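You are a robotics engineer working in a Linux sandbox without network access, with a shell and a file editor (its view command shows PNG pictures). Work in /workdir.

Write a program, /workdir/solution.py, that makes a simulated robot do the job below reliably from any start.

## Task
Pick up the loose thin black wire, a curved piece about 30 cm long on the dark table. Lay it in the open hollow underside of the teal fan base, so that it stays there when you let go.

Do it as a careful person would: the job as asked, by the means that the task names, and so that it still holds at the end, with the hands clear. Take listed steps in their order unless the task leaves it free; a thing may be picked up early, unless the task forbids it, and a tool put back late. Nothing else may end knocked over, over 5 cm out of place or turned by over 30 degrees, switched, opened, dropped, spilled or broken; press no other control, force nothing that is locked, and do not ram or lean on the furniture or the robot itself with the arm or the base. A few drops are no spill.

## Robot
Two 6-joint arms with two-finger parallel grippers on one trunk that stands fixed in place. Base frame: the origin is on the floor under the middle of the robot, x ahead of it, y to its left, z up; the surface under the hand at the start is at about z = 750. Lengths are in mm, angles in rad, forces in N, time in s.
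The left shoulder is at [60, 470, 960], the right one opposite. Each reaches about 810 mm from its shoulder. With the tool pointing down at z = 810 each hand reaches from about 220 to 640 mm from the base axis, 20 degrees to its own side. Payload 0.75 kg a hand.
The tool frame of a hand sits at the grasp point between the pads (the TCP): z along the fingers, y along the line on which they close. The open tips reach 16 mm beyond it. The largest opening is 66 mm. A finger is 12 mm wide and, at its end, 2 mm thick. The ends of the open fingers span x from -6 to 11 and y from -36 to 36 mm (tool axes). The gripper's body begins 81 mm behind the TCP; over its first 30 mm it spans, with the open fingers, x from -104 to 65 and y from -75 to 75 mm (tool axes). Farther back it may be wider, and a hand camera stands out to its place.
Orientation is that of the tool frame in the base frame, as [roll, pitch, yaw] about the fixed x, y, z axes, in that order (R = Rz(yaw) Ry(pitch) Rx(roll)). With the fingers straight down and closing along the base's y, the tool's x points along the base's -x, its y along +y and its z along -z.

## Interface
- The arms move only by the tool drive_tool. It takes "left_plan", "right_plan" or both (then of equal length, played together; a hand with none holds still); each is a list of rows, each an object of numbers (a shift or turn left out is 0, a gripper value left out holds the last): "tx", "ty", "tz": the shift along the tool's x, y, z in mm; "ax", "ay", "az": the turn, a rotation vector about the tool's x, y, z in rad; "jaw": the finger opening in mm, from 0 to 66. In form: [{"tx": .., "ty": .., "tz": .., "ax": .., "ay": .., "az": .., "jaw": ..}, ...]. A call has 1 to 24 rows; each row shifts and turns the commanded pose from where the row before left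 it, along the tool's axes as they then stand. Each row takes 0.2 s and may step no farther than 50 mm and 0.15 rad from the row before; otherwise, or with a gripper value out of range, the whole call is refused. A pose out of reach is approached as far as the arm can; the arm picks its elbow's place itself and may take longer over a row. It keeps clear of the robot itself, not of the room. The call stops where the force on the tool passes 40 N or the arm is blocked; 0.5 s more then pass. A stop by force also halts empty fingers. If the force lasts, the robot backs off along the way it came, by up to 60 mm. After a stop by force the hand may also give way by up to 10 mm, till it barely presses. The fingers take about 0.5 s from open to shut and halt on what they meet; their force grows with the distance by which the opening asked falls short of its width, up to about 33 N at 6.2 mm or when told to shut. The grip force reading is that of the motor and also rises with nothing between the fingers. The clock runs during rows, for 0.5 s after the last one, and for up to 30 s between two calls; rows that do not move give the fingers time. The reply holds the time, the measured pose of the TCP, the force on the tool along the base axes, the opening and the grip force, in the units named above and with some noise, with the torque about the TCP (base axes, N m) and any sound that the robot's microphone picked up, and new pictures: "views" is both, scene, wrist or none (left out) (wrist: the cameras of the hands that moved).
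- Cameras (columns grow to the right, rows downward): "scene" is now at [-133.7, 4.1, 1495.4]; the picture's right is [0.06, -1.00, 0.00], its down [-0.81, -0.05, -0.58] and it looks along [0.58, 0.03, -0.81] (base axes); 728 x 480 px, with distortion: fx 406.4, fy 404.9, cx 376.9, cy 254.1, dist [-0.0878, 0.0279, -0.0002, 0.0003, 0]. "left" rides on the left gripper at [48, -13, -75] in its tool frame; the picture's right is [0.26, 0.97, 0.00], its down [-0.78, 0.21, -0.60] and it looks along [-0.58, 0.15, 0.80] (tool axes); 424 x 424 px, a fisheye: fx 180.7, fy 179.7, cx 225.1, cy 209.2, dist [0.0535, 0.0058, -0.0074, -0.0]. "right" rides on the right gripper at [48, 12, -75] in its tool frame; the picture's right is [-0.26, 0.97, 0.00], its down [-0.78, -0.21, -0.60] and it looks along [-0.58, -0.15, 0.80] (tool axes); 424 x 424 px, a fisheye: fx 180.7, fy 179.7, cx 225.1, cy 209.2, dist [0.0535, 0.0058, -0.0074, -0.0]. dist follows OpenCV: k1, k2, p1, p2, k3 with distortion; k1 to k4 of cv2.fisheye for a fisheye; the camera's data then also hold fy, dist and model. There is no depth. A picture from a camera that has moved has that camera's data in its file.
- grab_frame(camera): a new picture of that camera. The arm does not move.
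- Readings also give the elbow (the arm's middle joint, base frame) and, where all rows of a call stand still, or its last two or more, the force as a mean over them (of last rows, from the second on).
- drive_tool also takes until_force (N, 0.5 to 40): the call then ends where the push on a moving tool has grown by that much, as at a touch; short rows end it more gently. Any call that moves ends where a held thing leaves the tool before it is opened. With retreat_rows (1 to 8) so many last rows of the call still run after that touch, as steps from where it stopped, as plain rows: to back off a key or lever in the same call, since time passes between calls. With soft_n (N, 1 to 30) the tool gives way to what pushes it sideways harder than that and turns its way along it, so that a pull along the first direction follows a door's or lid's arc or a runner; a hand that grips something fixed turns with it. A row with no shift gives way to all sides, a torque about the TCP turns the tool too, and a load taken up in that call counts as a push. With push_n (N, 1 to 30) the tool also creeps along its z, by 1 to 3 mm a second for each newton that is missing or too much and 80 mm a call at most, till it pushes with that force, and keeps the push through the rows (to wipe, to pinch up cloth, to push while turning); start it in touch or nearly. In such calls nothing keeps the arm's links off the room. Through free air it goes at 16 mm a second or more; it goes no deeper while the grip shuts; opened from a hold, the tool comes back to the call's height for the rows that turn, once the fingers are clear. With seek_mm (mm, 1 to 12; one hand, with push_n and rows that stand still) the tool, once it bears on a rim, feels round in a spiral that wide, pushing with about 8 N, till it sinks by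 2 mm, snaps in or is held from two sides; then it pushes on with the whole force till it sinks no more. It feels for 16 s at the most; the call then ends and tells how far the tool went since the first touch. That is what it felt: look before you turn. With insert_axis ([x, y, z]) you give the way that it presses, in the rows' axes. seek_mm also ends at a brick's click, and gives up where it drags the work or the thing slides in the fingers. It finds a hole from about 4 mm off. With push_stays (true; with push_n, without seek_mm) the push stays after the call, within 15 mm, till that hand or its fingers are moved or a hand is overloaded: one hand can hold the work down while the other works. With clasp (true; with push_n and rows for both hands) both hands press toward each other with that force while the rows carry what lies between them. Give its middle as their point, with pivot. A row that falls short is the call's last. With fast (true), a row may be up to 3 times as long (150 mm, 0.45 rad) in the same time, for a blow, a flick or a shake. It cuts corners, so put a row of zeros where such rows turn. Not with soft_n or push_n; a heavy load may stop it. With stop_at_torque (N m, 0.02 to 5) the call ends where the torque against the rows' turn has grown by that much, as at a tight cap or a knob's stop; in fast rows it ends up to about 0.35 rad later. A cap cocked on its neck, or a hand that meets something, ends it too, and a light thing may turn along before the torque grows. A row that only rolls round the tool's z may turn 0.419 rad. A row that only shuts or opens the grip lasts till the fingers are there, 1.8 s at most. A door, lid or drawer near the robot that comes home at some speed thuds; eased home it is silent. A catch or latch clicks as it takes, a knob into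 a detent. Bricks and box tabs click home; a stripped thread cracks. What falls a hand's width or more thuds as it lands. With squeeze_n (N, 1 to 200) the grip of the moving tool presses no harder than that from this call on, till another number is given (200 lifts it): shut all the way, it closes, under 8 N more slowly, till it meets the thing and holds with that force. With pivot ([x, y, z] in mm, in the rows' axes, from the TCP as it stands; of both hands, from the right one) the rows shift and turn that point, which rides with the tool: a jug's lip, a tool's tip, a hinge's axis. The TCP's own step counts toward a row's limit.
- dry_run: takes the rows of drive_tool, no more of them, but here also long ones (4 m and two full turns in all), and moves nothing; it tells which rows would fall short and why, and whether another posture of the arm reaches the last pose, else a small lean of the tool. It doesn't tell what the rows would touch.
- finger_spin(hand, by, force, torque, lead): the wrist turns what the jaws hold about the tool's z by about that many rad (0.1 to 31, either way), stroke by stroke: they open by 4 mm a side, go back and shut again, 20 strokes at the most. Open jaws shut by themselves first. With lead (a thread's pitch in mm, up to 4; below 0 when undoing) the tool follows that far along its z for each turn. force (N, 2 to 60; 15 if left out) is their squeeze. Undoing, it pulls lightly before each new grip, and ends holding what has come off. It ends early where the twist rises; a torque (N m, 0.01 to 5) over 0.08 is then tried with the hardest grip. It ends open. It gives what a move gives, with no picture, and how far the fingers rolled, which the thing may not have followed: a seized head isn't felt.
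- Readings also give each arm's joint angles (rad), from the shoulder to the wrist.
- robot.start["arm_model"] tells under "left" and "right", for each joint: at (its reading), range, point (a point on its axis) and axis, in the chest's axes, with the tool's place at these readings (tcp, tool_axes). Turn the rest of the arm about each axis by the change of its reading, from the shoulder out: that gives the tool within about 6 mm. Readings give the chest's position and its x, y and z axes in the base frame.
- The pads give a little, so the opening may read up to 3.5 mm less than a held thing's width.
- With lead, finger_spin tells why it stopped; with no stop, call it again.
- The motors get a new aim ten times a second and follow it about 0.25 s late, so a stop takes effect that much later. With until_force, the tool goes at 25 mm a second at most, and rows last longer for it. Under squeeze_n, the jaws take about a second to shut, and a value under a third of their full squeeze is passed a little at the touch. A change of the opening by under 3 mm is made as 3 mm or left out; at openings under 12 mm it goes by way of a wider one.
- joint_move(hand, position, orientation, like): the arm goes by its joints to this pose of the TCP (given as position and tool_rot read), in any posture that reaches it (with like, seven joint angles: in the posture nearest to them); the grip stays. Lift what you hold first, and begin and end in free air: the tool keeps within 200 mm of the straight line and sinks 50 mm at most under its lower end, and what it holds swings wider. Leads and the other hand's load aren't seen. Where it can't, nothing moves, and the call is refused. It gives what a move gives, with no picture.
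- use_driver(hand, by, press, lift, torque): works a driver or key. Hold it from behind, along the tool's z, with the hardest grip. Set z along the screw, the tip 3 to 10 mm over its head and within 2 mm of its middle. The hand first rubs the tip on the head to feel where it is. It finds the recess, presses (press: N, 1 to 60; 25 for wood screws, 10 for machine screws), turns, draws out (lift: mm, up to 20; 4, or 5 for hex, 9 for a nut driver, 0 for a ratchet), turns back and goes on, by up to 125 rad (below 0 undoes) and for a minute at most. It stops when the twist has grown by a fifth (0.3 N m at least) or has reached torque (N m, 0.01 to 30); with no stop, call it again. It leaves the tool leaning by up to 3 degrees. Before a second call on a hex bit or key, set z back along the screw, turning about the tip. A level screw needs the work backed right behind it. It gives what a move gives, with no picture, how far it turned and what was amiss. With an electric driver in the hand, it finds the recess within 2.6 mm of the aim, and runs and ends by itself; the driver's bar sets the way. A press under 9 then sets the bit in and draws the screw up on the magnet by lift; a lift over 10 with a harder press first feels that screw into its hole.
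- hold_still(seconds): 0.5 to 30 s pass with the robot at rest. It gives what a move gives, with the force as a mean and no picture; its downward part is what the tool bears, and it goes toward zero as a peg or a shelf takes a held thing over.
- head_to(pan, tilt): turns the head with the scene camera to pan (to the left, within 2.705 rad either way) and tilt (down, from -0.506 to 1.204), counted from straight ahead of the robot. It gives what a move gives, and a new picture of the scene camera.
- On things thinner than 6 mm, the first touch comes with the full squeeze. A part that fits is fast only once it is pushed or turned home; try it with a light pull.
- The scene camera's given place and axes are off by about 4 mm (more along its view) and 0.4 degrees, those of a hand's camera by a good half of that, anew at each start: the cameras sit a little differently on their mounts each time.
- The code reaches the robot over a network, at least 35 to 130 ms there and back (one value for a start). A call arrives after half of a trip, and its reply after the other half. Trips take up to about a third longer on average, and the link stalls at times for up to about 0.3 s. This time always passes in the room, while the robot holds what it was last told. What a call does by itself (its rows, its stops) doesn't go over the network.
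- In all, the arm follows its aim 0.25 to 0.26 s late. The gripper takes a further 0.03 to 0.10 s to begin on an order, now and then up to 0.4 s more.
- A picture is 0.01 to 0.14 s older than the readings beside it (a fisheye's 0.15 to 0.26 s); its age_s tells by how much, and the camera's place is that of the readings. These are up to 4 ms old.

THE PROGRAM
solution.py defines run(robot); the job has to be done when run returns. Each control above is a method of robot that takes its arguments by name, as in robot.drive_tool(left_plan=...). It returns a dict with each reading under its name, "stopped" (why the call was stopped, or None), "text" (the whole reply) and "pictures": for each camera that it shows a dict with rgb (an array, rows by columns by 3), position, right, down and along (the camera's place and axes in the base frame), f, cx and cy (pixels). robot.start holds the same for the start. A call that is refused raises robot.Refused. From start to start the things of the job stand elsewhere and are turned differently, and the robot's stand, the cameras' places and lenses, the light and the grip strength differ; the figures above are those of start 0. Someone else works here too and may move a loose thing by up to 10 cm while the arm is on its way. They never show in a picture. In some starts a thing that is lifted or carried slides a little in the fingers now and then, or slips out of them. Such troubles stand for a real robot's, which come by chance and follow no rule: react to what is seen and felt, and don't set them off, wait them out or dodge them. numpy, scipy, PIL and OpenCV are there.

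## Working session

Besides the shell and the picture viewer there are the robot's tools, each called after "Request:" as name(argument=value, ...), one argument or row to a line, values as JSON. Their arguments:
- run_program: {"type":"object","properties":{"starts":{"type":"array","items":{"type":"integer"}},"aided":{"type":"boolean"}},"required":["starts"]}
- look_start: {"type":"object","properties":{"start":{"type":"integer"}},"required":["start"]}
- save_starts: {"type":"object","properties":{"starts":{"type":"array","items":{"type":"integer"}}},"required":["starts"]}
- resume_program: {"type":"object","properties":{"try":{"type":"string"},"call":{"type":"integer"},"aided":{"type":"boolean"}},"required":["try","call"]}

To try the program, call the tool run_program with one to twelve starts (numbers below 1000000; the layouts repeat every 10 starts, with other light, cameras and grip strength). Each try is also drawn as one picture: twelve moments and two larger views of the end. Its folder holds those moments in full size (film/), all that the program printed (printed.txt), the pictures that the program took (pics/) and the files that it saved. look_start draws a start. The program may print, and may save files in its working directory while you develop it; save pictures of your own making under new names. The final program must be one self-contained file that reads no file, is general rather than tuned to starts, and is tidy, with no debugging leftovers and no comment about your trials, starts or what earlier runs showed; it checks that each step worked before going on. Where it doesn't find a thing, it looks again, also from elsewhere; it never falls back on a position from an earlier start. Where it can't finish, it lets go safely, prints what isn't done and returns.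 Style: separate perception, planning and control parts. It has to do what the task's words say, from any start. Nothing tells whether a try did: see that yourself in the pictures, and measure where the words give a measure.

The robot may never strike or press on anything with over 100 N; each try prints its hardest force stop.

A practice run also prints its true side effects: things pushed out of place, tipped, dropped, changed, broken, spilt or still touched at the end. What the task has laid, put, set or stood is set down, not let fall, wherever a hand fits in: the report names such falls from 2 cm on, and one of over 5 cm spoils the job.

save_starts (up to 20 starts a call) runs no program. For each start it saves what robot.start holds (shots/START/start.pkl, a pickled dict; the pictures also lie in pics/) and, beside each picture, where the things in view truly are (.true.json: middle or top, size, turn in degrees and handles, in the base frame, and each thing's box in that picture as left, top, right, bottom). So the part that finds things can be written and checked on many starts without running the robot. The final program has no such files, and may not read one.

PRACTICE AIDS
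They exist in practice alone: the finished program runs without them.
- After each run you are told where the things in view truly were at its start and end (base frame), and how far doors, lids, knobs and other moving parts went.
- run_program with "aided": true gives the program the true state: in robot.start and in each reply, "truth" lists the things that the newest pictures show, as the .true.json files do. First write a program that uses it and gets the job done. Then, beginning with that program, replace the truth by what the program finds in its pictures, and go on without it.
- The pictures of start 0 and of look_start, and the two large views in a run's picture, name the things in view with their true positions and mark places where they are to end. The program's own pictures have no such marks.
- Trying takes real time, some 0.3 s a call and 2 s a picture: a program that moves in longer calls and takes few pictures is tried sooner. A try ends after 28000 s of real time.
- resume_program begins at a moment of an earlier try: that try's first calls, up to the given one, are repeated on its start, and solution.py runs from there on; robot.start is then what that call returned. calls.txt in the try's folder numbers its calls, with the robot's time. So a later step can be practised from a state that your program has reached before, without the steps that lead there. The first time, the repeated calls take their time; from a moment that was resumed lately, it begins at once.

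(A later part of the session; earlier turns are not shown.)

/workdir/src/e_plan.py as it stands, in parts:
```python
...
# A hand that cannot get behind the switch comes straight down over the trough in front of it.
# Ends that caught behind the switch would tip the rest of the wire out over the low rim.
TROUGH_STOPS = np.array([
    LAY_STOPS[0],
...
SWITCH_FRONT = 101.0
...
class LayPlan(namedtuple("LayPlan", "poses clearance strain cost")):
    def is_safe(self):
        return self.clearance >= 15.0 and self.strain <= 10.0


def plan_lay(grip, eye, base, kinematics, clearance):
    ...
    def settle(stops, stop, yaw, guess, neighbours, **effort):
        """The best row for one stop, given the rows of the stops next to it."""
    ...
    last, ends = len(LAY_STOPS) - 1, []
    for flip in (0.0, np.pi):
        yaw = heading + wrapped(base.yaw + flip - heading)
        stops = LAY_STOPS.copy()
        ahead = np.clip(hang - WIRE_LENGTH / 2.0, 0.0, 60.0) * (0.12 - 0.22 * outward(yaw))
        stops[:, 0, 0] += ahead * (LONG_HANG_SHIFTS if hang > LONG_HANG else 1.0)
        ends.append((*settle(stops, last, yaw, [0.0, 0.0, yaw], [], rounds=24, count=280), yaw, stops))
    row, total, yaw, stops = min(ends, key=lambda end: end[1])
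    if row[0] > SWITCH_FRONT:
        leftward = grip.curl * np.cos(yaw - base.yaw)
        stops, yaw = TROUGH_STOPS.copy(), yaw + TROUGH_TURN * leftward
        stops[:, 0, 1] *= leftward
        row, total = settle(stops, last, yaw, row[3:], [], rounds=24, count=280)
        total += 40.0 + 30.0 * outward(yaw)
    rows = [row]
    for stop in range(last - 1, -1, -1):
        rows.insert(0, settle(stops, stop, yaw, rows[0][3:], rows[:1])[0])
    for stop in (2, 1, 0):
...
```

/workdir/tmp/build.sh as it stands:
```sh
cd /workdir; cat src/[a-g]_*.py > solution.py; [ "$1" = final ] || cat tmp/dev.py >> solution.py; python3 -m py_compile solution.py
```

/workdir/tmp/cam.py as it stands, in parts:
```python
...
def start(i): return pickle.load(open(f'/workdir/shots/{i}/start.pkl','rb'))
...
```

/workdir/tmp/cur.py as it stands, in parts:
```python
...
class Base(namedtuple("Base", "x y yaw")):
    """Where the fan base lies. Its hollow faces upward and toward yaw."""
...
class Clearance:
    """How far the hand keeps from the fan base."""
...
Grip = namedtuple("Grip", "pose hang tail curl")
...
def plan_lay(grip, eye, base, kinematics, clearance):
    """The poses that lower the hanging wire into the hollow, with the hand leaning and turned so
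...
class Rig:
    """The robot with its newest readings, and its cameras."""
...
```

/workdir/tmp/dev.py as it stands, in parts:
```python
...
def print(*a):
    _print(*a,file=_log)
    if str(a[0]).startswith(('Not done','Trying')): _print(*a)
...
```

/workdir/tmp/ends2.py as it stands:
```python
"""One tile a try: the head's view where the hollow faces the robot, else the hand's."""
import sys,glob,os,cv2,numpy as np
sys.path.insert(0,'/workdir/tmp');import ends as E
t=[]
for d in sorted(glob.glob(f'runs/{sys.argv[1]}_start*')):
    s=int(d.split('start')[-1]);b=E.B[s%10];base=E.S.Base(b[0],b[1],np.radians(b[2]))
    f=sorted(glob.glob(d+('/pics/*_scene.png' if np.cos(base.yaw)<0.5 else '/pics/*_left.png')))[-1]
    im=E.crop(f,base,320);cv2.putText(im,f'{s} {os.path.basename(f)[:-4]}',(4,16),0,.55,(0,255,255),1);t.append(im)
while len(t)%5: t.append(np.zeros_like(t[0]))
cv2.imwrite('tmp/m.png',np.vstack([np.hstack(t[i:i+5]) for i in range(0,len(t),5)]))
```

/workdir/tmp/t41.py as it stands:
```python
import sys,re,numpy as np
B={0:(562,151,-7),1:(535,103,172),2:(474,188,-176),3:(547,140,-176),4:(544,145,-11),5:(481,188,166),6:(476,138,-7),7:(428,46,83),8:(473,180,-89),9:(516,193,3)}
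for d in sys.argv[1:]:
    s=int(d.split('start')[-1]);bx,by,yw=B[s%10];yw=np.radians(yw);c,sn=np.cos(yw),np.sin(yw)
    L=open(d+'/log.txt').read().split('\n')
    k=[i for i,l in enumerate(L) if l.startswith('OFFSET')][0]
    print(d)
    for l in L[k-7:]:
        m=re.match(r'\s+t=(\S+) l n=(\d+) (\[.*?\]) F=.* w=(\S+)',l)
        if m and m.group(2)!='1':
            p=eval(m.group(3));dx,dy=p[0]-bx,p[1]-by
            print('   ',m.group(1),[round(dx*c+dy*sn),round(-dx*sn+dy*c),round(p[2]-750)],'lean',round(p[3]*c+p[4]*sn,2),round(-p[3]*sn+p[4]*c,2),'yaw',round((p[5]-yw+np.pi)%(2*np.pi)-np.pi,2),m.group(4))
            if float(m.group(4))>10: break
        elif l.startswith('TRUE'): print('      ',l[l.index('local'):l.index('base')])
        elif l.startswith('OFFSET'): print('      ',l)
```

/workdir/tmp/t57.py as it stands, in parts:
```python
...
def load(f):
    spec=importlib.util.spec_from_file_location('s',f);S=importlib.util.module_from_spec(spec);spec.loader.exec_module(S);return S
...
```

```bash
cd /workdir && export OMP_NUM_THREADS=1 OPENBLAS_NUM_THREADS=1 && rm -rf tmp/src_v9 && cp -r src tmp/src_v9; python3 tmp/t60.py runs/057*; grep -h "CHECK tips" runs/057*/log.txt | awk '{printf "%s ",$3}'; echo; sed -i 's/len(t)%5/len(t)%W/; s/t\[i:i+5\]/t[i:i+W]/; s/len(t),5)/len(t),W)/; s/^t=\[\]/t=[];W=int(os.environ.get("W",5))/' tmp/ends2.py; W=6 python3 tmp/ends2.py 057
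```

```text
057_start104  hang 183 end [129, 9] tips [106, -26, 90] mid [111, -35, 36] ahead 88..121 | final [91, -37, 29] ahead 38..129 left -63..34 top 77 
057_start144  hang 186 end [110, 5] tips [94, -30, 80] mid [107, -39, 31] ahead 92..122 | final [96, -42, 26] ahead 50..110 left -71..32 top 66 
057_start170  hang 195 end [120, 3] tips [101, -27, 88] mid [107, -34, 33] ahead 89..129 | final [89, -38, 28] ahead 40..120 left -65..37 top 75 
057_start174  hang 188 end [120, 0] tips [104, -32, 85] mid [108, -38, 35] ahead 91..116 | final [92, -41, 28] ahead 40..120 left -68..36 top 69 
057_start180  hang 237 end [121, 1] tips [104, -19, 94] mid [115, -33, 43] ahead 112..126 | final [99, -43, 31] ahead 47..121 left -80..39 top 72 
057_start184  hang 195 end [118, -4] tips [87, -36, 84] mid [105, -41, 34] ahead 86..117 | final [90, -43, 29] ahead 40..118 left -71..33 top 68 
057_start190  hang 219 end [114, 2] tips [107, -14, 89] mid [109, -32, 39] ahead 98..129 | final [96, -34, 34] ahead 52..114 left -75..40 top 72 
057_start204  hang 208 end [135, -6] tips [98, -30, 79] mid [116, -40, 37] ahead 98..127 | final [100, -42, 28] ahead 48..135 left -71..34 top 65 
057_start210  hang 198 end [118, -9] tips [93, -19, 88] mid [102, -39, 36] ahead 80..111 | final [86, -39, 31] ahead 37..118 left -65..33 top 72 
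057_start214  hang 189 end [104, 33] tips [95, 4, 81] mid [94, -19, 38] ahead 71..105 | final [92, -20, 25] ahead 65..106 left -52..33 top 53 
057_start220  hang 219 end [112, -3] tips [107, -23, 88] mid [108, -46, 37] ahead 89..139 | final [89, -45, 31] ahead 40..112 left -82..33 top 71 
057_start6164 hang 189 end [127, -18] tips [92, -23, 82] mid [109, -42, 34] ahead 90..122 | final [95, -43, 28] ahead 45..127 left -72..27 top 63 
0.008 0.015 0.016 0.009 0.052 0.012 0.021 0.027 0.003 0.02 0.015 0.002 
```

View /workdir/tmp/m.png

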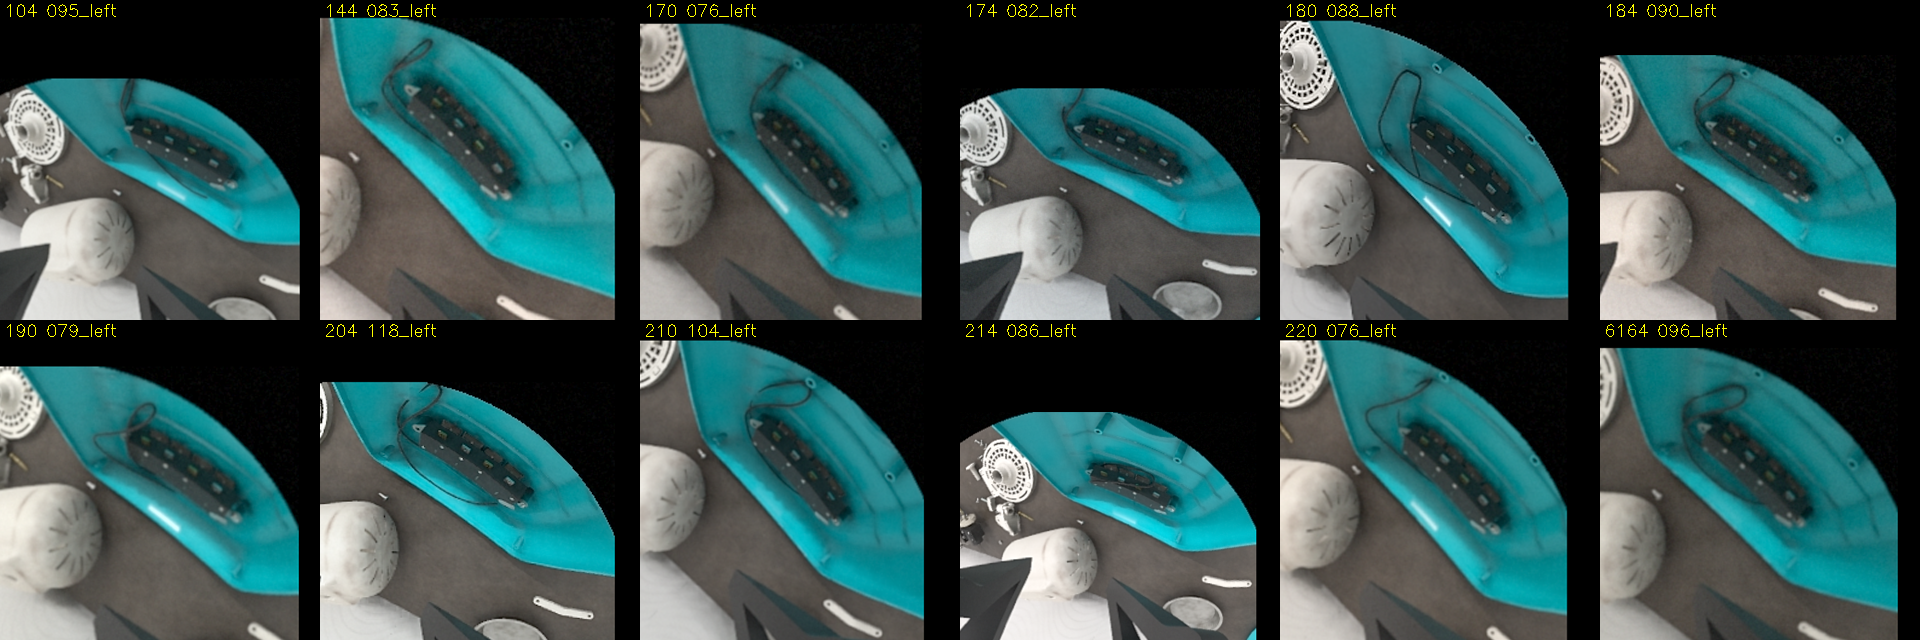

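```bash
cd /workdir && export OMP_NUM_THREADS=1 OPENBLAS_NUM_THREADS=1 && python3 tmp/t41.py runs/057_start214 | grep -v OFFSET | cut -c1-120; cat > tmp/t61.py <<'E'
import sys,pickle,numpy as np,importlib.util,glob,os
from multiprocessing import Pool
os.chdir('/workdir');os.system('cat src/[a-g]_*.py > tmp/cur.py')
spec=importlib.util.spec_from_file_location('s','/workdir/tmp/cur.py');S=importlib.util.module_from_spec(spec);spec.loader.exec_module(S)
st=pickle.load(open(sorted(glob.glob('shots/*/start.pkl'))[0],'rb'))
class R: start=st
arm=S.Rig(R).arms['left'];K=arm.kinematics;C=S.Clearance()
if len(sys.argv)>1: S.SWITCH_FRONT=float(sys.argv[1])
def f(a):
    x,hang=a
    b=S.Base(x,145,np.radians(-8));c,s=np.cos(b.yaw),np.sin(b.yaw)
    p=S.plan_lay(S.Grip(None,hang,-1,1),arm.eye,b,K,C)
    return f'{x} {hang} gap {p.clearance:.0f} strain {p.strain:.0f} '+str([(round((q[0]-x)*c+(q[1]-145)*s),round(-(q[0]-x)*s+(q[1]-145)*c),round(q[2]-750)) for q in p.poses[1:]])
with Pool(4) as P: print('\n'.join(P.map(f,[(x,h) for x in range(490,585,10) for h in (180,230)])))
E
nproc; python3 tmp/t61.py 300
```

```text
runs/057_start214
    77.8 [61, 183, 345] lean -0.5 0.41 yaw -0.58 1.2
    80.2 [60, -3, 322] lean -0.72 0.48 yaw 0.05 1.2
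       local [62, 1, 232] [[71, 45, 145], [71, 45, 145], [49, -7, 267], [71, -8, 236]] 314.0 
    84.8 [77, -6, 270] lean -0.71 0.45 yaw -0.01 1.2
    85.8 [81, -7, 252] lean -0.68 0.44 yaw -0.02 1.2
       local [84, -5, 162] [[97, 35, 73], [97, 35, 73], [71, -10, 195], [92, -15, 151]] 244.0 
    90.0 [87, -7, 221] lean -0.62 0.43 yaw -0.02 1.2
    91.7 [99, -6, 194] lean -0.58 0.42 yaw -0.04 1.2
    93.2 [106, -7, 165] lean -0.53 0.4 yaw -0.05 1.2
    95.0 [108, -1, 143] lean -0.51 0.35 yaw -0.08 1.2
    96.6 [104, -2, 121] lean -0.49 0.28 yaw -0.11 1.2
    98.2 [103, 2, 87] lean -0.46 0.23 yaw -0.14 1.2
       local [94, -19, 38] [[105, 34, 16], [105, 34, 16], [71, -40, 46], [100, -55, 25]] 81.0 
    99.9 [103, 2, 86] lean -0.46 0.23 yaw -0.14 40.2
1
490 180 gap 28 strain 0 [(75, 0, 235), (79, 2, 158), (96, 2, 72)]
490 230 gap 31 strain 0 [(90, 0, 285), (92, 1, 183), (97, 4, 71)]
500 180 gap 27 strain 0 [(75, 0, 235), (82, -3, 156), (96, 1, 73)]
500 230 gap 31 strain 0 [(90, 0, 285), (91, 0, 183), (97, 3, 72)]
510 180 gap 23 strain 0 [(75, 0, 235), (84, 2, 154), (91, 4, 73)]
510 230 gap 30 strain 0 [(90, 0, 285), (98, -1, 182), (105, 1, 75)]
520 180 gap 22 strain 0 [(75, 0, 235), (84, -2, 158), (90, 1, 75)]
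520 230 gap 28 strain 0 [(90, 0, 285), (98, 3, 181), (110, 4, 80)]
530 180 gap 23 strain 0 [(75, 0, 235), (95, -4, 158), (97, 3, 79)]
530 230 gap 23 strain 0 [(90, 0, 285), (98, -1, 179), (104, 5, 76)]
540 180 gap 20 strain 0 [(75, 0, 235), (95, -3, 157), (101, 3, 84)]
540 230 gap 23 strain 0 [(89, 0, 285), (99, 2, 182), (108, 4, 82)]
550 180 gap 23 strain 0 [(75, 0, 235), (106, 3, 158), (107, 5, 88)]
550 230 gap 24 strain 0 [(89, 1, 284), (101, -1, 183), (118, 3, 85)]
560 180 gap 20 strain 0 [(75, 0, 235), (112, 5, 163), (111, 5, 88)]
560 230 gap 20 strain 0 [(88, 1, 285), (105, 1, 180), (113, 6, 88)]
570 180 gap 20 strain 0 [(75, 0, 235), (112, 3, 169), (112, 5, 95)]
570 230 gap 20 strain 0 [(88, 0, 284), (109, -3, 180), (117, 2, 93)]
580 180 gap 20 strain 0 [(75, 0, 235), (119, 3, 166), (118, 6, 99)]
580 230 gap 20 strain 0 [(89, 0, 285), (112, -1, 185), (119, 7, 99)]
```

```bash
cd /workdir && export OMP_NUM_THREADS=1 OPENBLAS_NUM_THREADS=1 && python3 - <<'E'
p='/workdir/src/e_plan.py';s=open(p).read()
def rep(a,b):
    global s
    assert s.count(a)==1,(a,s.count(a))
    s=s.replace(a,b)
rep('''    if row[0] > SWITCH_FRONT:
''','''    shortfall = settle(stops, 2, yaw, row[3:], [row])[0][0] - stops[2, 0, 0]
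    if row[0] > SWITCH_FRONT or shortfall > 16.0:      # the hand cannot get behind the switch
''')
open(p,'w').write(s)
E
cat > tmp/t62.py <<'E'
import sys,pickle,numpy as np,importlib.util,glob,os,time
os.chdir('/workdir');os.system('cat src/[a-g]_*.py > tmp/cur.py')
spec=importlib.util.spec_from_file_location('s','/workdir/tmp/cur.py');S=importlib.util.module_from_spec(spec);spec.loader.exec_module(S)
B={0:(562,151,-7),1:(535,103,172),2:(474,188,-176),3:(547,140,-176),4:(544,145,-11),5:(481,188,166),6:(476,138,-7),7:(428,46,83),8:(473,180,-89),9:(516,193,3)}
st=pickle.load(open(sorted(glob.glob('shots/*/start.pkl'))[0],'rb'))
class R: start=st
arm=S.Rig(R).arms['left'];K=arm.kinematics;C=S.Clearance();rs=np.random.default_rng(1)
for l in B:
    out=[]
    for hang,tail in ((175,-1),(185,-1),(200,-1),(220,-1),(260,-1),(285,-1),(185,1),(220,1),(280,1)):
        x,y,yw=B[l];x+=3*rs.normal();y+=3*rs.normal();b=S.Base(x,y,np.radians(yw+rs.normal()));c,s=np.cos(b.yaw),np.sin(b.yaw)
        t=time.time();p=S.plan_lay(S.Grip(None,hang,tail,1),arm.eye,b,K,C);q=p.poses
        A=(q[:,0]-x)*c+(q[:,1]-y)*s;Lf=-(q[-1,0]-x)*s+(q[-1,1]-y)*c
        out.append(f"{'T' if abs(Lf)>15 else 'n'}{A[2]:.0f}/{A[3]:.0f}g{p.clearance:.0f}"+('' if p.is_safe() else '!'))
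    print(l,*[o.ljust(13) for o in out],f'{time.time()-t:.1f}s')
E
python3 tmp/t62.py
```

```text
0 T114/102g20   T118/99g20    T118/99g18    T114/99g20    T114/101g20   T118/100g20   T114/102g20   T114/100g20   T116/97g17    4.7s
1 n71/70g32     n75/75g32     n80/84g32     n87/84g32     n60/75g32     n60/75g32     n66/63g32     n87/87g32     n70/63g32     4.6s
2 n71/70g32     n75/76g32     n80/84g32     n87/84g32     n61/75g32     n60/76g32     n67/64g32     n87/87g32     n71/63g32     4.5s
3 n71/70g32     n75/70g32     n80/84g32     n87/84g32     n60/75g32     n60/76g32     n66/63g32     n87/87g32     n70/63g32     5.2s
4 T116/99g20    T116/97g20    T117/97g20    T119/97g20    T118/98g18    T117/96g18    T115/98g20    T118/97g20    T117/96g18    5.7s
5 n71/70g32     n75/75g32     n80/84g32     n87/84g32     n61/75g32     n60/75g32     n66/64g32     n87/87g32     n70/63g32     5.2s
6 n79/96g28     n78/96g28     n84/96g31     n90/96g31     n64/95g25     n63/96g26     n73/84g30     n73/87g28     n72/83g27     5.5s
7 n71/70g32     n75/70g32     n80/84g32     n87/84g32     n61/75g32     n60/75g32     n66/63g32     n87/87g32     n70/63g32     5.4s
8 n75/70g32     n77/75g32     n80/75g32     n87/84g32     n64/75g32     n61/75g31     n67/64g32     n63/63g31     n70/63g31     5.4s
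9 n76/83g31     n79/95g28     n81/96g28     n90/96g31     n65/95g25     n62/96g26     n72/88g29     n70/83g31     n73/83g28     5.3s
```

```bash
cd /workdir && sh tmp/build.sh final && diff tmp/final_v5.py solution.py; awk 'length>120' solution.py | wc -l; python3 -m pyflakes solution.py 2>&1 | head
```

```text
743,745c743,748
<     [[100.0, 0.0, 55.0], [3.0, 3.0, 2.0]],
<     [[111.0, 0.0, 62.0], [2.0, 4.0, 4.0]],
<     [[98.0, 0.0, 66.0], [3.0, 8.0, 4.5]]])
---
>     [[101.0, 0.0, 55.0], [3.0, 3.0, 2.0]],
>     [[112.0, 0.0, 62.0], [2.0, 4.0, 4.0]],
>     [[94.0, -28.0, 66.0], [3.0, 4.0, 4.5]]])
> # That is for ends which curl to the left. They slide on that way, so the hand turns them from the
> # low rim. It ends to the other side, where the fold can lean on the wall and cannot topple out.
> TROUGH_TURN = 0.3
755,756c758,759
< # direction of the hand's yaw, else -1.
< Grip = namedtuple("Grip", "pose hang tail")
---
> # direction of the hand's yaw, else -1; curl: 1 if the ends curl to the left of it, -1 if to the right.
> Grip = namedtuple("Grip", "pose hang tail curl")
764,767c767,770
< def plan_lay(base, kinematics, clearance, hang, tail):
<     """The poses that lower the hanging wire into the hollow, with the hand leaning and turned
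<     so that it keeps clear of the rim and within the arm's reach."""
<     heading = kinematics.heading_to(base.spot(*LAY_STOPS[-1, 0]))
---
> def plan_lay(grip, eye, base, kinematics, clearance):
>     """The poses that lower the hanging wire into the hollow, with the hand leaning and turned so
>     that it keeps clear of the rim, stays within the arm's reach and has the hollow in view."""
>     hang, heading = grip.hang, kinematics.heading_to(base.spot(*LAY_STOPS[-1, 0]))
780a784,789
>     def askance(poses):
>         """How far from the middle of the hand's picture the front of the hollow shows, as a chord."""
>         tcp, axes = tool_frames(poses)
>         seen = np.einsum("ni,nij->nj", base.spot(110.0, 0.0, 25.0) - tcp, axes)
>         return np.linalg.norm(unit(seen - eye.position) - eye.axes[2], axis=1)
> 
789,790c798,799
<                      + 6.0 * np.sum(rows[:, 3:5] ** 2, 1) + 6.0 * (rows[:, 5] - yaw) ** 2
<                      + 0.3 * kinematics.stretch(poses)
---
>                      + 6.0 * np.sum(rows[:, 3:5] ** 2, 1) + 50.0 * (rows[:, 5] - yaw) ** 2
>                      + 0.3 * kinematics.stretch(poses) + 170.0 * np.maximum(askance(poses) - 0.915, 0.0)
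802c811
<         return tail * np.cos(yaw - base.yaw)
---
>         return grip.tail * np.cos(yaw - base.yaw)
813,814c822,826
<     if row[0] > SWITCH_FRONT:
<         stops = TROUGH_STOPS
---
>     shortfall = settle(stops, 2, yaw, row[3:], [row])[0][0] - stops[2, 0, 0]
>     if row[0] > SWITCH_FRONT or shortfall > 16.0:      # the hand cannot get behind the switch
>         leftward = grip.curl * np.cos(yaw - base.yaw)
>         stops, yaw = TROUGH_STOPS.copy(), yaw + TROUGH_TURN * leftward
>         stops[:, 0, 1] *= leftward
856a869
>     curl = np.clip(np.unwrap(direction)[-1] - direction[0], -1.0, 1.0)
867c880
<                 grips.append(Grip(pose, hang, tail))
---
>                 grips.append(Grip(pose, hang, tail, curl * np.cos(flip)))
926a940
> CLEAR_OPENING = 40.0         # the rising fingers do not brush the wire that they have let go
1141,1142c1155,1156
<         """Whether the wire hangs on one of the slightly open fingers: it then moves with that
<         finger as they open wider."""
---
>         """Whether the wire hangs on one of the open fingers: it then moves with that finger."""
>         self.open_to(RELEASE_OPENING)
1210,1211c1224,1225
<             plans = {tail: plan_lay(self.base, arm.kinematics, self.clearance, 0.62 * WIRE_LENGTH, tail)
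<                      for tail in (1, -1)}
---
>             plans = {tail: plan_lay(Grip(None, 0.62 * WIRE_LENGTH, tail, 0.0), arm.eye, self.base,
>                                     arm.kinematics, self.clearance) for tail in (1, -1)}
1347c1361
<         plan = plan_lay(self.base, kinematics, self.clearance, self.grip.hang, self.grip.tail)
---
>         plan = plan_lay(self.grip, arm.eye, self.base, kinematics, self.clearance)
1394c1408
<         arm.open_to(RELEASE_OPENING)
---
>         arm.open_to(CLEAR_OPENING)
0
python3.13: No module named pyflakes
```

```bash
cd /workdir && python3 - <<'E'
p='/workdir/src/e_plan.py';s=open(p).read()
def rep(a,b):
    global s
    assert s.count(a)==1,(a,s.count(a))
    s=s.replace(a,b)
rep('''# Ends that caught behind the switch would tip the rest of the wire out over the low rim.
''','''# Ends that caught behind the switch would tip the rest of the wire out over the low rim. The hand
# finishes on the side from which the ends curl away, so that the fold leans on the side wall.
''')
rep('''# That is for ends which curl to the left. They slide on that way, so the hand turns them from the
# low rim. It ends to the other side, where the fold can lean on the wall and cannot topple out.
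TROUGH_TURN = 0.3
''','''TROUGH_TURN = 0.3            # the ends slide on the way they curl, so they are turned from the low rim
''')
open(p,'w').write(s)
E
sh tmp/build.sh final && cp solution.py tmp/final_v6.py
```

```text
(no output)
```

Request:
run_program(
  starts=[230,231,232,233,234,235,236,237,238,239],
)

```text
start 230: the program ran to its end; ended at 113 s after 77 calls; force stops 0; side effects: none; picture: runs/058_start230/film.png
truly, at the start (base frame, mm): black wire middle [250.0, 233.0, 751.0]; fan base middle [562.0, 151.0, 785.0], turned -7.0 degrees; pliers middle [321.0, 642.0, 758.0], turned 0.0 degrees; insulating tape middle [490.0, 610.0, 759.0], turned -90.0 degrees; front cover middle [628.0, -94.0, 765.0], turned -74.0 degrees
truly, at the end (base frame, mm): black wire middle [649.0, 110.0, 781.0]; fan base middle [562.0, 151.0, 785.0], turned -7.0 degrees; pliers middle [321.0, 642.0, 758.0], turned 0.0 degrees; insulating tape middle [490.0, 610.0, 759.0], turned -90.0 degrees; yellow screwdriver middle [574.0, -418.0, 758.0], turned -51.0 degrees; capacitor middle [619.0, -442.0, 761.0], turned -14.0 degrees; paint brush middle [560.0, 705.0, 757.0], turned 7.0 degrees
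truly, parts that move: low key slides from 0 (shut) to 6 (open) mm: -0 at the start, -0 to -0 on the way, -0 at the end; medium key slides from 0 (shut) to 6 (open) mm: -0 at the start, -0 to -0 on the way, -0 at the end; off key slides from 0 (shut) to 6 (open) mm: -0 at the start, -0 to -0 on the way, -0 at the end; high key slides from 0 (shut) to 6 (open) mm: -0 at the start, -0 to -0 on the way, -0 at the end

start 231: the program ran to its end; ended at 110 s after 67 calls; force stops 0; side effects: none; picture: runs/058_start231/film.png
truly, at the start (base frame, mm): black wire middle [300.0, 183.0, 751.0]; fan base middle [535.0, 103.0, 785.0], turned 172.0 degrees; speed switch middle [449.0, 119.0, 789.0], turned 172.0 degrees; front cover middle [678.0, -144.0, 765.0], turned -74.0 degrees; pliers middle [371.0, 592.0, 758.0], turned 0.0 degrees; insulating tape middle [540.0, 560.0, 759.0], turned -90.0 degrees; swing knob middle [666.0, -235.0, 758.0], turned -95.0 degrees
truly, at the end (base frame, mm): black wire middle [451.0, 100.0, 779.0]; fan base middle [535.0, 103.0, 785.0], turned 172.0 degrees; pliers middle [371.0, 592.0, 758.0], turned 0.0 degrees; insulating tape middle [540.0, 560.0, 759.0], turned -90.0 degrees; yellow screwdriver middle [624.0, -468.0, 758.0], turned -51.0 degrees; capacitor middle [669.0, -492.0, 761.0], turned -14.0 degrees; paint brush middle [610.0, 655.0, 757.0], turned 7.0 degrees
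truly, parts that move: medium key slides from 0 (shut) to 6 (open) mm: -0 at the start, -0 to -0 on the way, -0 at the end; low key slides from 0 (shut) to 6 (open) mm: -0 at the start, -0 to -0 on the way, -0 at the end; high key slides from 0 (shut) to 6 (open) mm: -0 at the start, -0 to -0 on the way, -0 at the end; off key slides from 0 (shut) to 6 (open) mm: -0 at the start, -0 to -0 on the way, -0 at the end

start 232: the program ran to its end; ended at 97 s after 65 calls; force stops 0; side effects: none; picture: runs/058_start232/film.png
truly, at the start (base frame, mm): black wire middle [300.0, 233.0, 751.0]; fan base middle [474.0, 188.0, 785.0], turned -176.0 degrees; speed switch middle [387.0, 186.0, 789.0], turned -176.0 degrees
truly, at the end (base frame, mm): black wire middle [393.0, 194.0, 787.0]; fan base middle [474.0, 188.0, 785.0], turned -176.0 degrees; pliers middle [371.0, 642.0, 758.0], turned 0.0 degrees; insulating tape middle [540.0, 610.0, 759.0], turned -90.0 degrees; yellow screwdriver middle [624.0, -418.0, 758.0], turned -51.0 degrees; speed switch middle [387.0, 186.0, 789.0], turned -176.0 degrees; medium key middle [400.0, 196.0, 770.0], slid to -0.0 (shut 0.0, open 6.0); capacitor middle [669.0, -442.0, 761.0], turned -14.0 degrees; low key middle [401.0, 178.0, 770.0], slid to -0.0 (shut 0.0, open 6.0)
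truly, parts that move: low key slides from 0 (shut) to 6 (open) mm: -0 at the start, -0 to -0 on the way, -0 at the end; medium key slides from 0 (shut) to 6 (open) mm: -0 at the start, -0 to -0 on the way, -0 at the end; off key slides from 0 (shut) to 6 (open) mm: -0 at the start, -0 to -0 on the way, -0 at the end; high key slides from 0 (shut) to 6 (open) mm: -0 at the start, -0 to -0 on the way, -0 at the end

start 233: the program ran to its end; ended at 104 s after 69 calls; force stops 0; side effects: none; picture: runs/058_start233/film.png
truly, at the start (base frame, mm): black wire middle [300.0, 183.0, 751.0]; fan base middle [547.0, 140.0, 785.0], turned -176.0 degrees; speed switch middle [460.0, 138.0, 789.0], turned -176.0 degrees; pliers middle [371.0, 592.0, 758.0], turned 0.0 degrees
truly, at the end (base frame, mm): black wire middle [474.0, 154.0, 799.0]; fan base middle [547.0, 140.0, 785.0], turned -176.0 degrees; pliers middle [371.0, 592.0, 758.0], turned 0.0 degrees; insulating tape middle [540.0, 560.0, 759.0], turned -90.0 degrees; yellow screwdriver middle [624.0, -468.0, 758.0], turned -51.0 degrees; paint brush middle [610.0, 655.0, 757.0], turned 7.0 degrees; capacitor middle [669.0, -492.0, 761.0], turned -14.0 degrees
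truly, parts that move: low key slides from 0 (shut) to 6 (open) mm: -0 at the start, -0 to -0 on the way, -0 at the end; medium key slides from 0 (shut) to 6 (open) mm: -0 at the start, -0 to -0 on the way, -0 at the end; off key slides from 0 (shut) to 6 (open) mm: -0 at the start, -0 to -0 on the way, -0 at the end; high key slides from 0 (shut) to 6 (open) mm: -0 at the start, -0 to -0 on the way, -0 at the end

start 234: the program ran to its end; ended at 118 s after 76 calls; force stops 0; side effects: none; picture: runs/058_start234/film.png
truly, at the start (base frame, mm): black wire middle [250.0, 233.0, 751.0]; fan base middle [544.0, 145.0, 785.0], turned -11.0 degrees; yellow screwdriver middle [574.0, -418.0, 758.0], turned -51.0 degrees; capacitor middle [619.0, -442.0, 761.0], turned -14.0 degrees; guard nut middle [703.0, -525.0, 757.0], turned -90.0 degrees; bottom plate middle [721.0, -642.0, 798.0], turned -83.0 degrees; rear guard middle [704.0, -687.0, 815.0], turned -90.0 degrees; swing knob middle [616.0, -185.0, 758.0], turned -95.0 degrees
truly, at the end (base frame, mm): black wire middle [625.0, 85.0, 780.0]; fan base middle [544.0, 145.0, 785.0], turned -11.0 degrees; yellow screwdriver middle [574.0, -418.0, 758.0], turned -51.0 degrees; pliers middle [321.0, 642.0, 758.0], turned 0.0 degrees; capacitor middle [619.0, -442.0, 761.0], turned -14.0 degrees; insulating tape middle [490.0, 610.0, 759.0], turned -90.0 degrees; switch screw middle [656.0, -374.0, 752.0], turned -91.0 degrees; capacitor lead middle [679.0, -454.0, 755.0]; capacitor lead middle [678.0, -436.0, 755.0]; guard nut middle [703.0, -525.0, 757.0], turned -90.0 degrees; white motor lead middle [700.0, -334.0, 762.0]; yellow motor lead middle [698.0, -333.0, 758.0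]; blue motor lead middle [700.0, -339.0, 754.0]; bottom plate middle [721.0, -642.0, 798.0], turned -83.0 degrees; paint brush middle [560.0, 705.0, 757.0], turned 7.0 degrees; rear guard middle [704.0, -687.0, 815.0], turned -90.0 degrees
truly, parts that move: low key slides from 0 (shut) to 6 (open) mm: -0 at the start, -0 to -0 on the way, -0 at the end; off key slides from 0 (shut) to 6 (open) mm: -0 at the start, -0 to -0 on the way, -0 at the end; medium key slides from 0 (shut) to 6 (open) mm: -0 at the start, -0 to -0 on the way, -0 at the end; high key slides from 0 (shut) to 6 (open) mm: -0 at the start, -0 to -0 on the way, -0 at the end

start 235: the program ran to its end; ended at 129 s after 75 calls; force stops 0; side effects: none; picture: runs/058_start235/film.png
truly, at the start (base frame, mm): black wire middle [250.0, 233.0, 751.0]; fan base middle [481.0, 188.0, 785.0], turned 166.0 degrees; speed switch middle [397.0, 212.0, 789.0], turned 166.0 degrees; pliers middle [321.0, 642.0, 758.0], turned 0.0 degrees; insulating tape middle [490.0, 610.0, 759.0], turned -90.0 degrees; front cover middle [628.0, -94.0, 765.0], turned -74.0 degrees
truly, at the end (base frame, mm): black wire middle [410.0, 198.0, 790.0]; fan base middle [481.0, 188.0, 785.0], turned 166.0 degrees; pliers middle [321.0, 642.0, 758.0], turned 0.0 degrees; insulating tape middle [490.0, 610.0, 759.0], turned -90.0 degrees; yellow screwdriver middle [574.0, -418.0, 758.0], turned -51.0 degrees; high key middle [417.0, 236.0, 770.0], slid to -0.0 (shut 0.0, open 6.0); speed switch middle [397.0, 212.0, 789.0], turned 166.0 degrees; capacitor middle [619.0, -442.0, 761.0], turned -14.0 degrees; medium key middle [412.0, 218.0, 770.0], slid to -0.0 (shut 0.0, open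 6.0); low key middle [408.0, 200.0, 770.0], slid to -0.0 (shut 0.0, open 6.0); paint brush middle [560.0, 705.0, 757.0], turned 7.0 degrees
truly, parts that move: low key slides from 0 (shut) to 6 (open) mm: -0 at the start, -0 to -0 on the way, -0 at the end; medium key slides from 0 (shut) to 6 (open) mm: -0 at the start, -0 to -0 on the way, -0 at the end; high key slides from 0 (shut) to 6 (open) mm: -0 at the start, -0 to -0 on the way, -0 at the end

start 236: the program ran to its end; ended at 104 s after 70 calls; force stops 0; side effects: none; picture: runs/058_start236/film.png
truly, at the start (base frame, mm): black wire middle [250.0, 183.0, 751.0]; fan base middle [476.0, 138.0, 785.0], turned -7.0 degrees; yellow screwdriver middle [574.0, -468.0, 758.0], turned -51.0 degrees; capacitor middle [619.0, -492.0, 761.0], turned -14.0 degrees; pliers middle [321.0, 592.0, 758.0], turned 0.0 degrees; capacitor lead middle [678.0, -486.0, 755.0]; insulating tape middle [490.0, 560.0, 759.0], turned -90.0 degrees; white motor lead middle [700.0, -384.0, 762.0]; yellow motor lead middle [698.0, -383.0, 758.0]; swing knob middle [616.0, -235.0, 758.0], turned -95.0 degrees; red motor lead middle [708.0, -386.0, 758.0]; guard nut middle [703.0, -575.0, 757.0], turned -90.0 degrees; crank wheel middle [729.0, -312.0, 785.0], turned to 0.0 degrees (shut 0.0, open 360.0); motor shaft middle [770.0, -464.0, 789.0], turned to -0.1 degrees (shut 0.0, open 360.0)
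truly, at the end (base frame, mm): black wire middle [559.0, 108.0, 782.0]; fan base middle [476.0, 138.0, 785.0], turned -7.0 degrees; yellow screwdriver middle [574.0, -468.0, 758.0], turned -51.0 degrees; pliers middle [321.0, 592.0, 758.0], turned 0.0 degrees; insulating tape middle [490.0, 560.0, 759.0], turned -90.0 degrees; capacitor middle [619.0, -492.0, 761.0], turned -14.0 degrees; paint brush middle [560.0, 655.0, 757.0], turned 7.0 degrees; white motor lead middle [700.0, -384.0, 762.0]; yellow motor lead middle [698.0, -383.0, 758.0]; swing knob middle [616.0, -235.0, 758.0], turned -95.0 degrees; guard nut middle [703.0, -575.0, 757.0], turned -90.0 degrees; crank wheel middle [729.0, -312.0, 785.0], turned to 0.0 degrees (shut 0.0, open 360.0); motor shaft middle [770.0, -464.0, 789.0], turned to -0.1 degrees (shut 0.0, open 360.0)
truly, parts that move: crank wheel turns from 0 (shut) to 360 (open) degrees: 0 at the start, 0 to 0 on the way, 0 at the end; motor shaft turns from 0 (shut) to 360 (open) degrees: -0.1 at the start, -0.1 to -0.1 on the way, -0.1 at the end; high key slides from 0 (shut) to 6 (open) mm: -0 at the start, -0 to -0 on the way, -0 at the end; low key slides from 0 (shut) to 6 (open) mm: -0 at the start, -0 to -0 on the way, -0 at the end; off key slides from 0 (shut) to 6 (open) mm: -0 at the start, -0 to -0 on the way, -0 at the end; medium key slides from 0 (shut) to 6 (open) mm: -0 at the start, -0 to -0 on the way, -0 at the end

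start 237: the program ran to its end; ended at 114 s after 76 calls; force stops 0; side effects: none; picture: runs/058_start237/film.png
truly, at the start (base frame, mm): black wire middle [250.0, 183.0, 751.0]; fan base middle [428.0, 46.0, 785.0], turned 83.0 degrees; speed switch middle [442.0, 132.0, 789.0], turned 83.0 degrees
truly, at the end (base frame, mm): black wire middle [444.0, 111.0, 789.0]; fan base middle [428.0, 46.0, 785.0], turned 83.0 degrees; pliers middle [321.0, 592.0, 758.0], turned 0.0 degrees; insulating tape middle [490.0, 560.0, 759.0], turned -90.0 degrees; yellow screwdriver middle [574.0, -468.0, 758.0], turned -51.0 degrees; capacitor middle [619.0, -492.0, 761.0], turned -14.0 degrees; paint brush middle [560.0, 655.0, 757.0], turned 7.0 degrees

start 238: the program ran to its end; ended at 94 s after 66 calls; force stops 0; side effects: none; picture: runs/058_start238/film.png
truly, at the start (base frame, mm): black wire middle [250.0, 283.0, 751.0]; fan base middle [473.0, 180.0, 785.0], turned -89.0 degrees; yellow screwdriver middle [574.0, -368.0, 758.0], turned -51.0 degrees; capacitor middle [619.0, -392.0, 761.0], turned -14.0 degrees; capacitor lead middle [678.0, -386.0, 755.0]; guard nut middle [703.0, -475.0, 757.0], turned -90.0 degrees; rear guard middle [704.0, -637.0, 815.0], turned -90.0 degrees; bottom plate middle [721.0, -592.0, 798.0], turned -83.0 degrees; front guard middle [704.0, -637.0, 786.0], turned -90.0 degrees; insulating tape middle [490.0, 660.0, 759.0], turned -90.0 degrees; white motor lead middle [700.0, -284.0, 762.0]
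truly, at the end (base frame, mm): black wire middle [487.0, 114.0, 795.0]; fan base middle [473.0, 180.0, 785.0], turned -89.0 degrees; yellow screwdriver middle [574.0, -368.0, 758.0], turned -51.0 degrees; capacitor middle [619.0, -392.0, 761.0], turned -14.0 degrees; pliers middle [321.0, 692.0, 758.0], turned 0.0 degrees; insulating tape middle [490.0, 660.0, 759.0], turned -90.0 degrees; guard nut middle [703.0, -475.0, 757.0], turned -90.0 degrees; rear guard middle [704.0, -637.0, 815.0], turned -90.0 degrees; bottom plate middle [721.0, -592.0, 798.0], turned -83.0 degrees; front guard middle [704.0, -637.0, 786.0], turned -90.0 degrees
truly, parts that move: medium key slides from 0 (shut) to 6 (open) mm: -0 at the start, -0 to -0 on the way, -0 at the end; high key slides from 0 (shut) to 6 (open) mm: -0 at the start, -0 to -0 on the way, -0 at the end; low key slides from 0 (shut) to 6 (open) mm: -0 at the start, -0 to -0 on the way, -0 at the end; off key slides from 0 (shut) to 6 (open) mm: -0 at the start, -0 to -0 on the way, -0 at the end

start 239: the program ran to its end; ended at 124 s after 85 calls; force stops 0; side effects: none; picture: runs/058_start239/film.png
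truly, at the start (base frame, mm): black wire middle [250.0, 283.0, 751.0]; fan base middle [516.0, 193.0, 785.0], turned 3.0 degrees; pliers middle [321.0, 692.0, 758.0], turned 0.0 degrees; front cover middle [628.0, -44.0, 765.0], turned -74.0 degrees; swing knob middle [616.0, -135.0, 758.0], turned -95.0 degrees
truly, at the end (base frame, mm): black wire middle [600.0, 178.0, 785.0]; fan base middle [516.0, 193.0, 785.0], turned 3.0 degrees; pliers middle [321.0, 692.0, 758.0], turned 0.0 degrees; yellow screwdriver middle [574.0, -368.0, 758.0], turned -51.0 degrees; insulating tape middle [490.0, 660.0, 759.0], turned -90.0 degrees; capacitor middle [619.0, -392.0, 761.0], turned -14.0 degrees
truly, parts that move: off key slides from 0 (shut) to 6 (open) mm: -0 at the start, -0 to -0 on the way, -0 at the end; low key slides from 0 (shut) to 6 (open) mm: -0 at the start, -0 to -0 on the way, -0 at the end; medium key slides from 0 (shut) to 6 (open) mm: -0 at the start, -0 to -0 on the way, -0 at the end; high key slides from 0 (shut) to 6 (open) mm: -0 at the start, -0 to -0 on the way, -0 at the end
```

```bash
cd /workdir && export OMP_NUM_THREADS=1 OPENBLAS_NUM_THREADS=1 && python3 tmp/ends2.py 058; cat runs/058_*/printed.txt
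```

```text
(no output)
```

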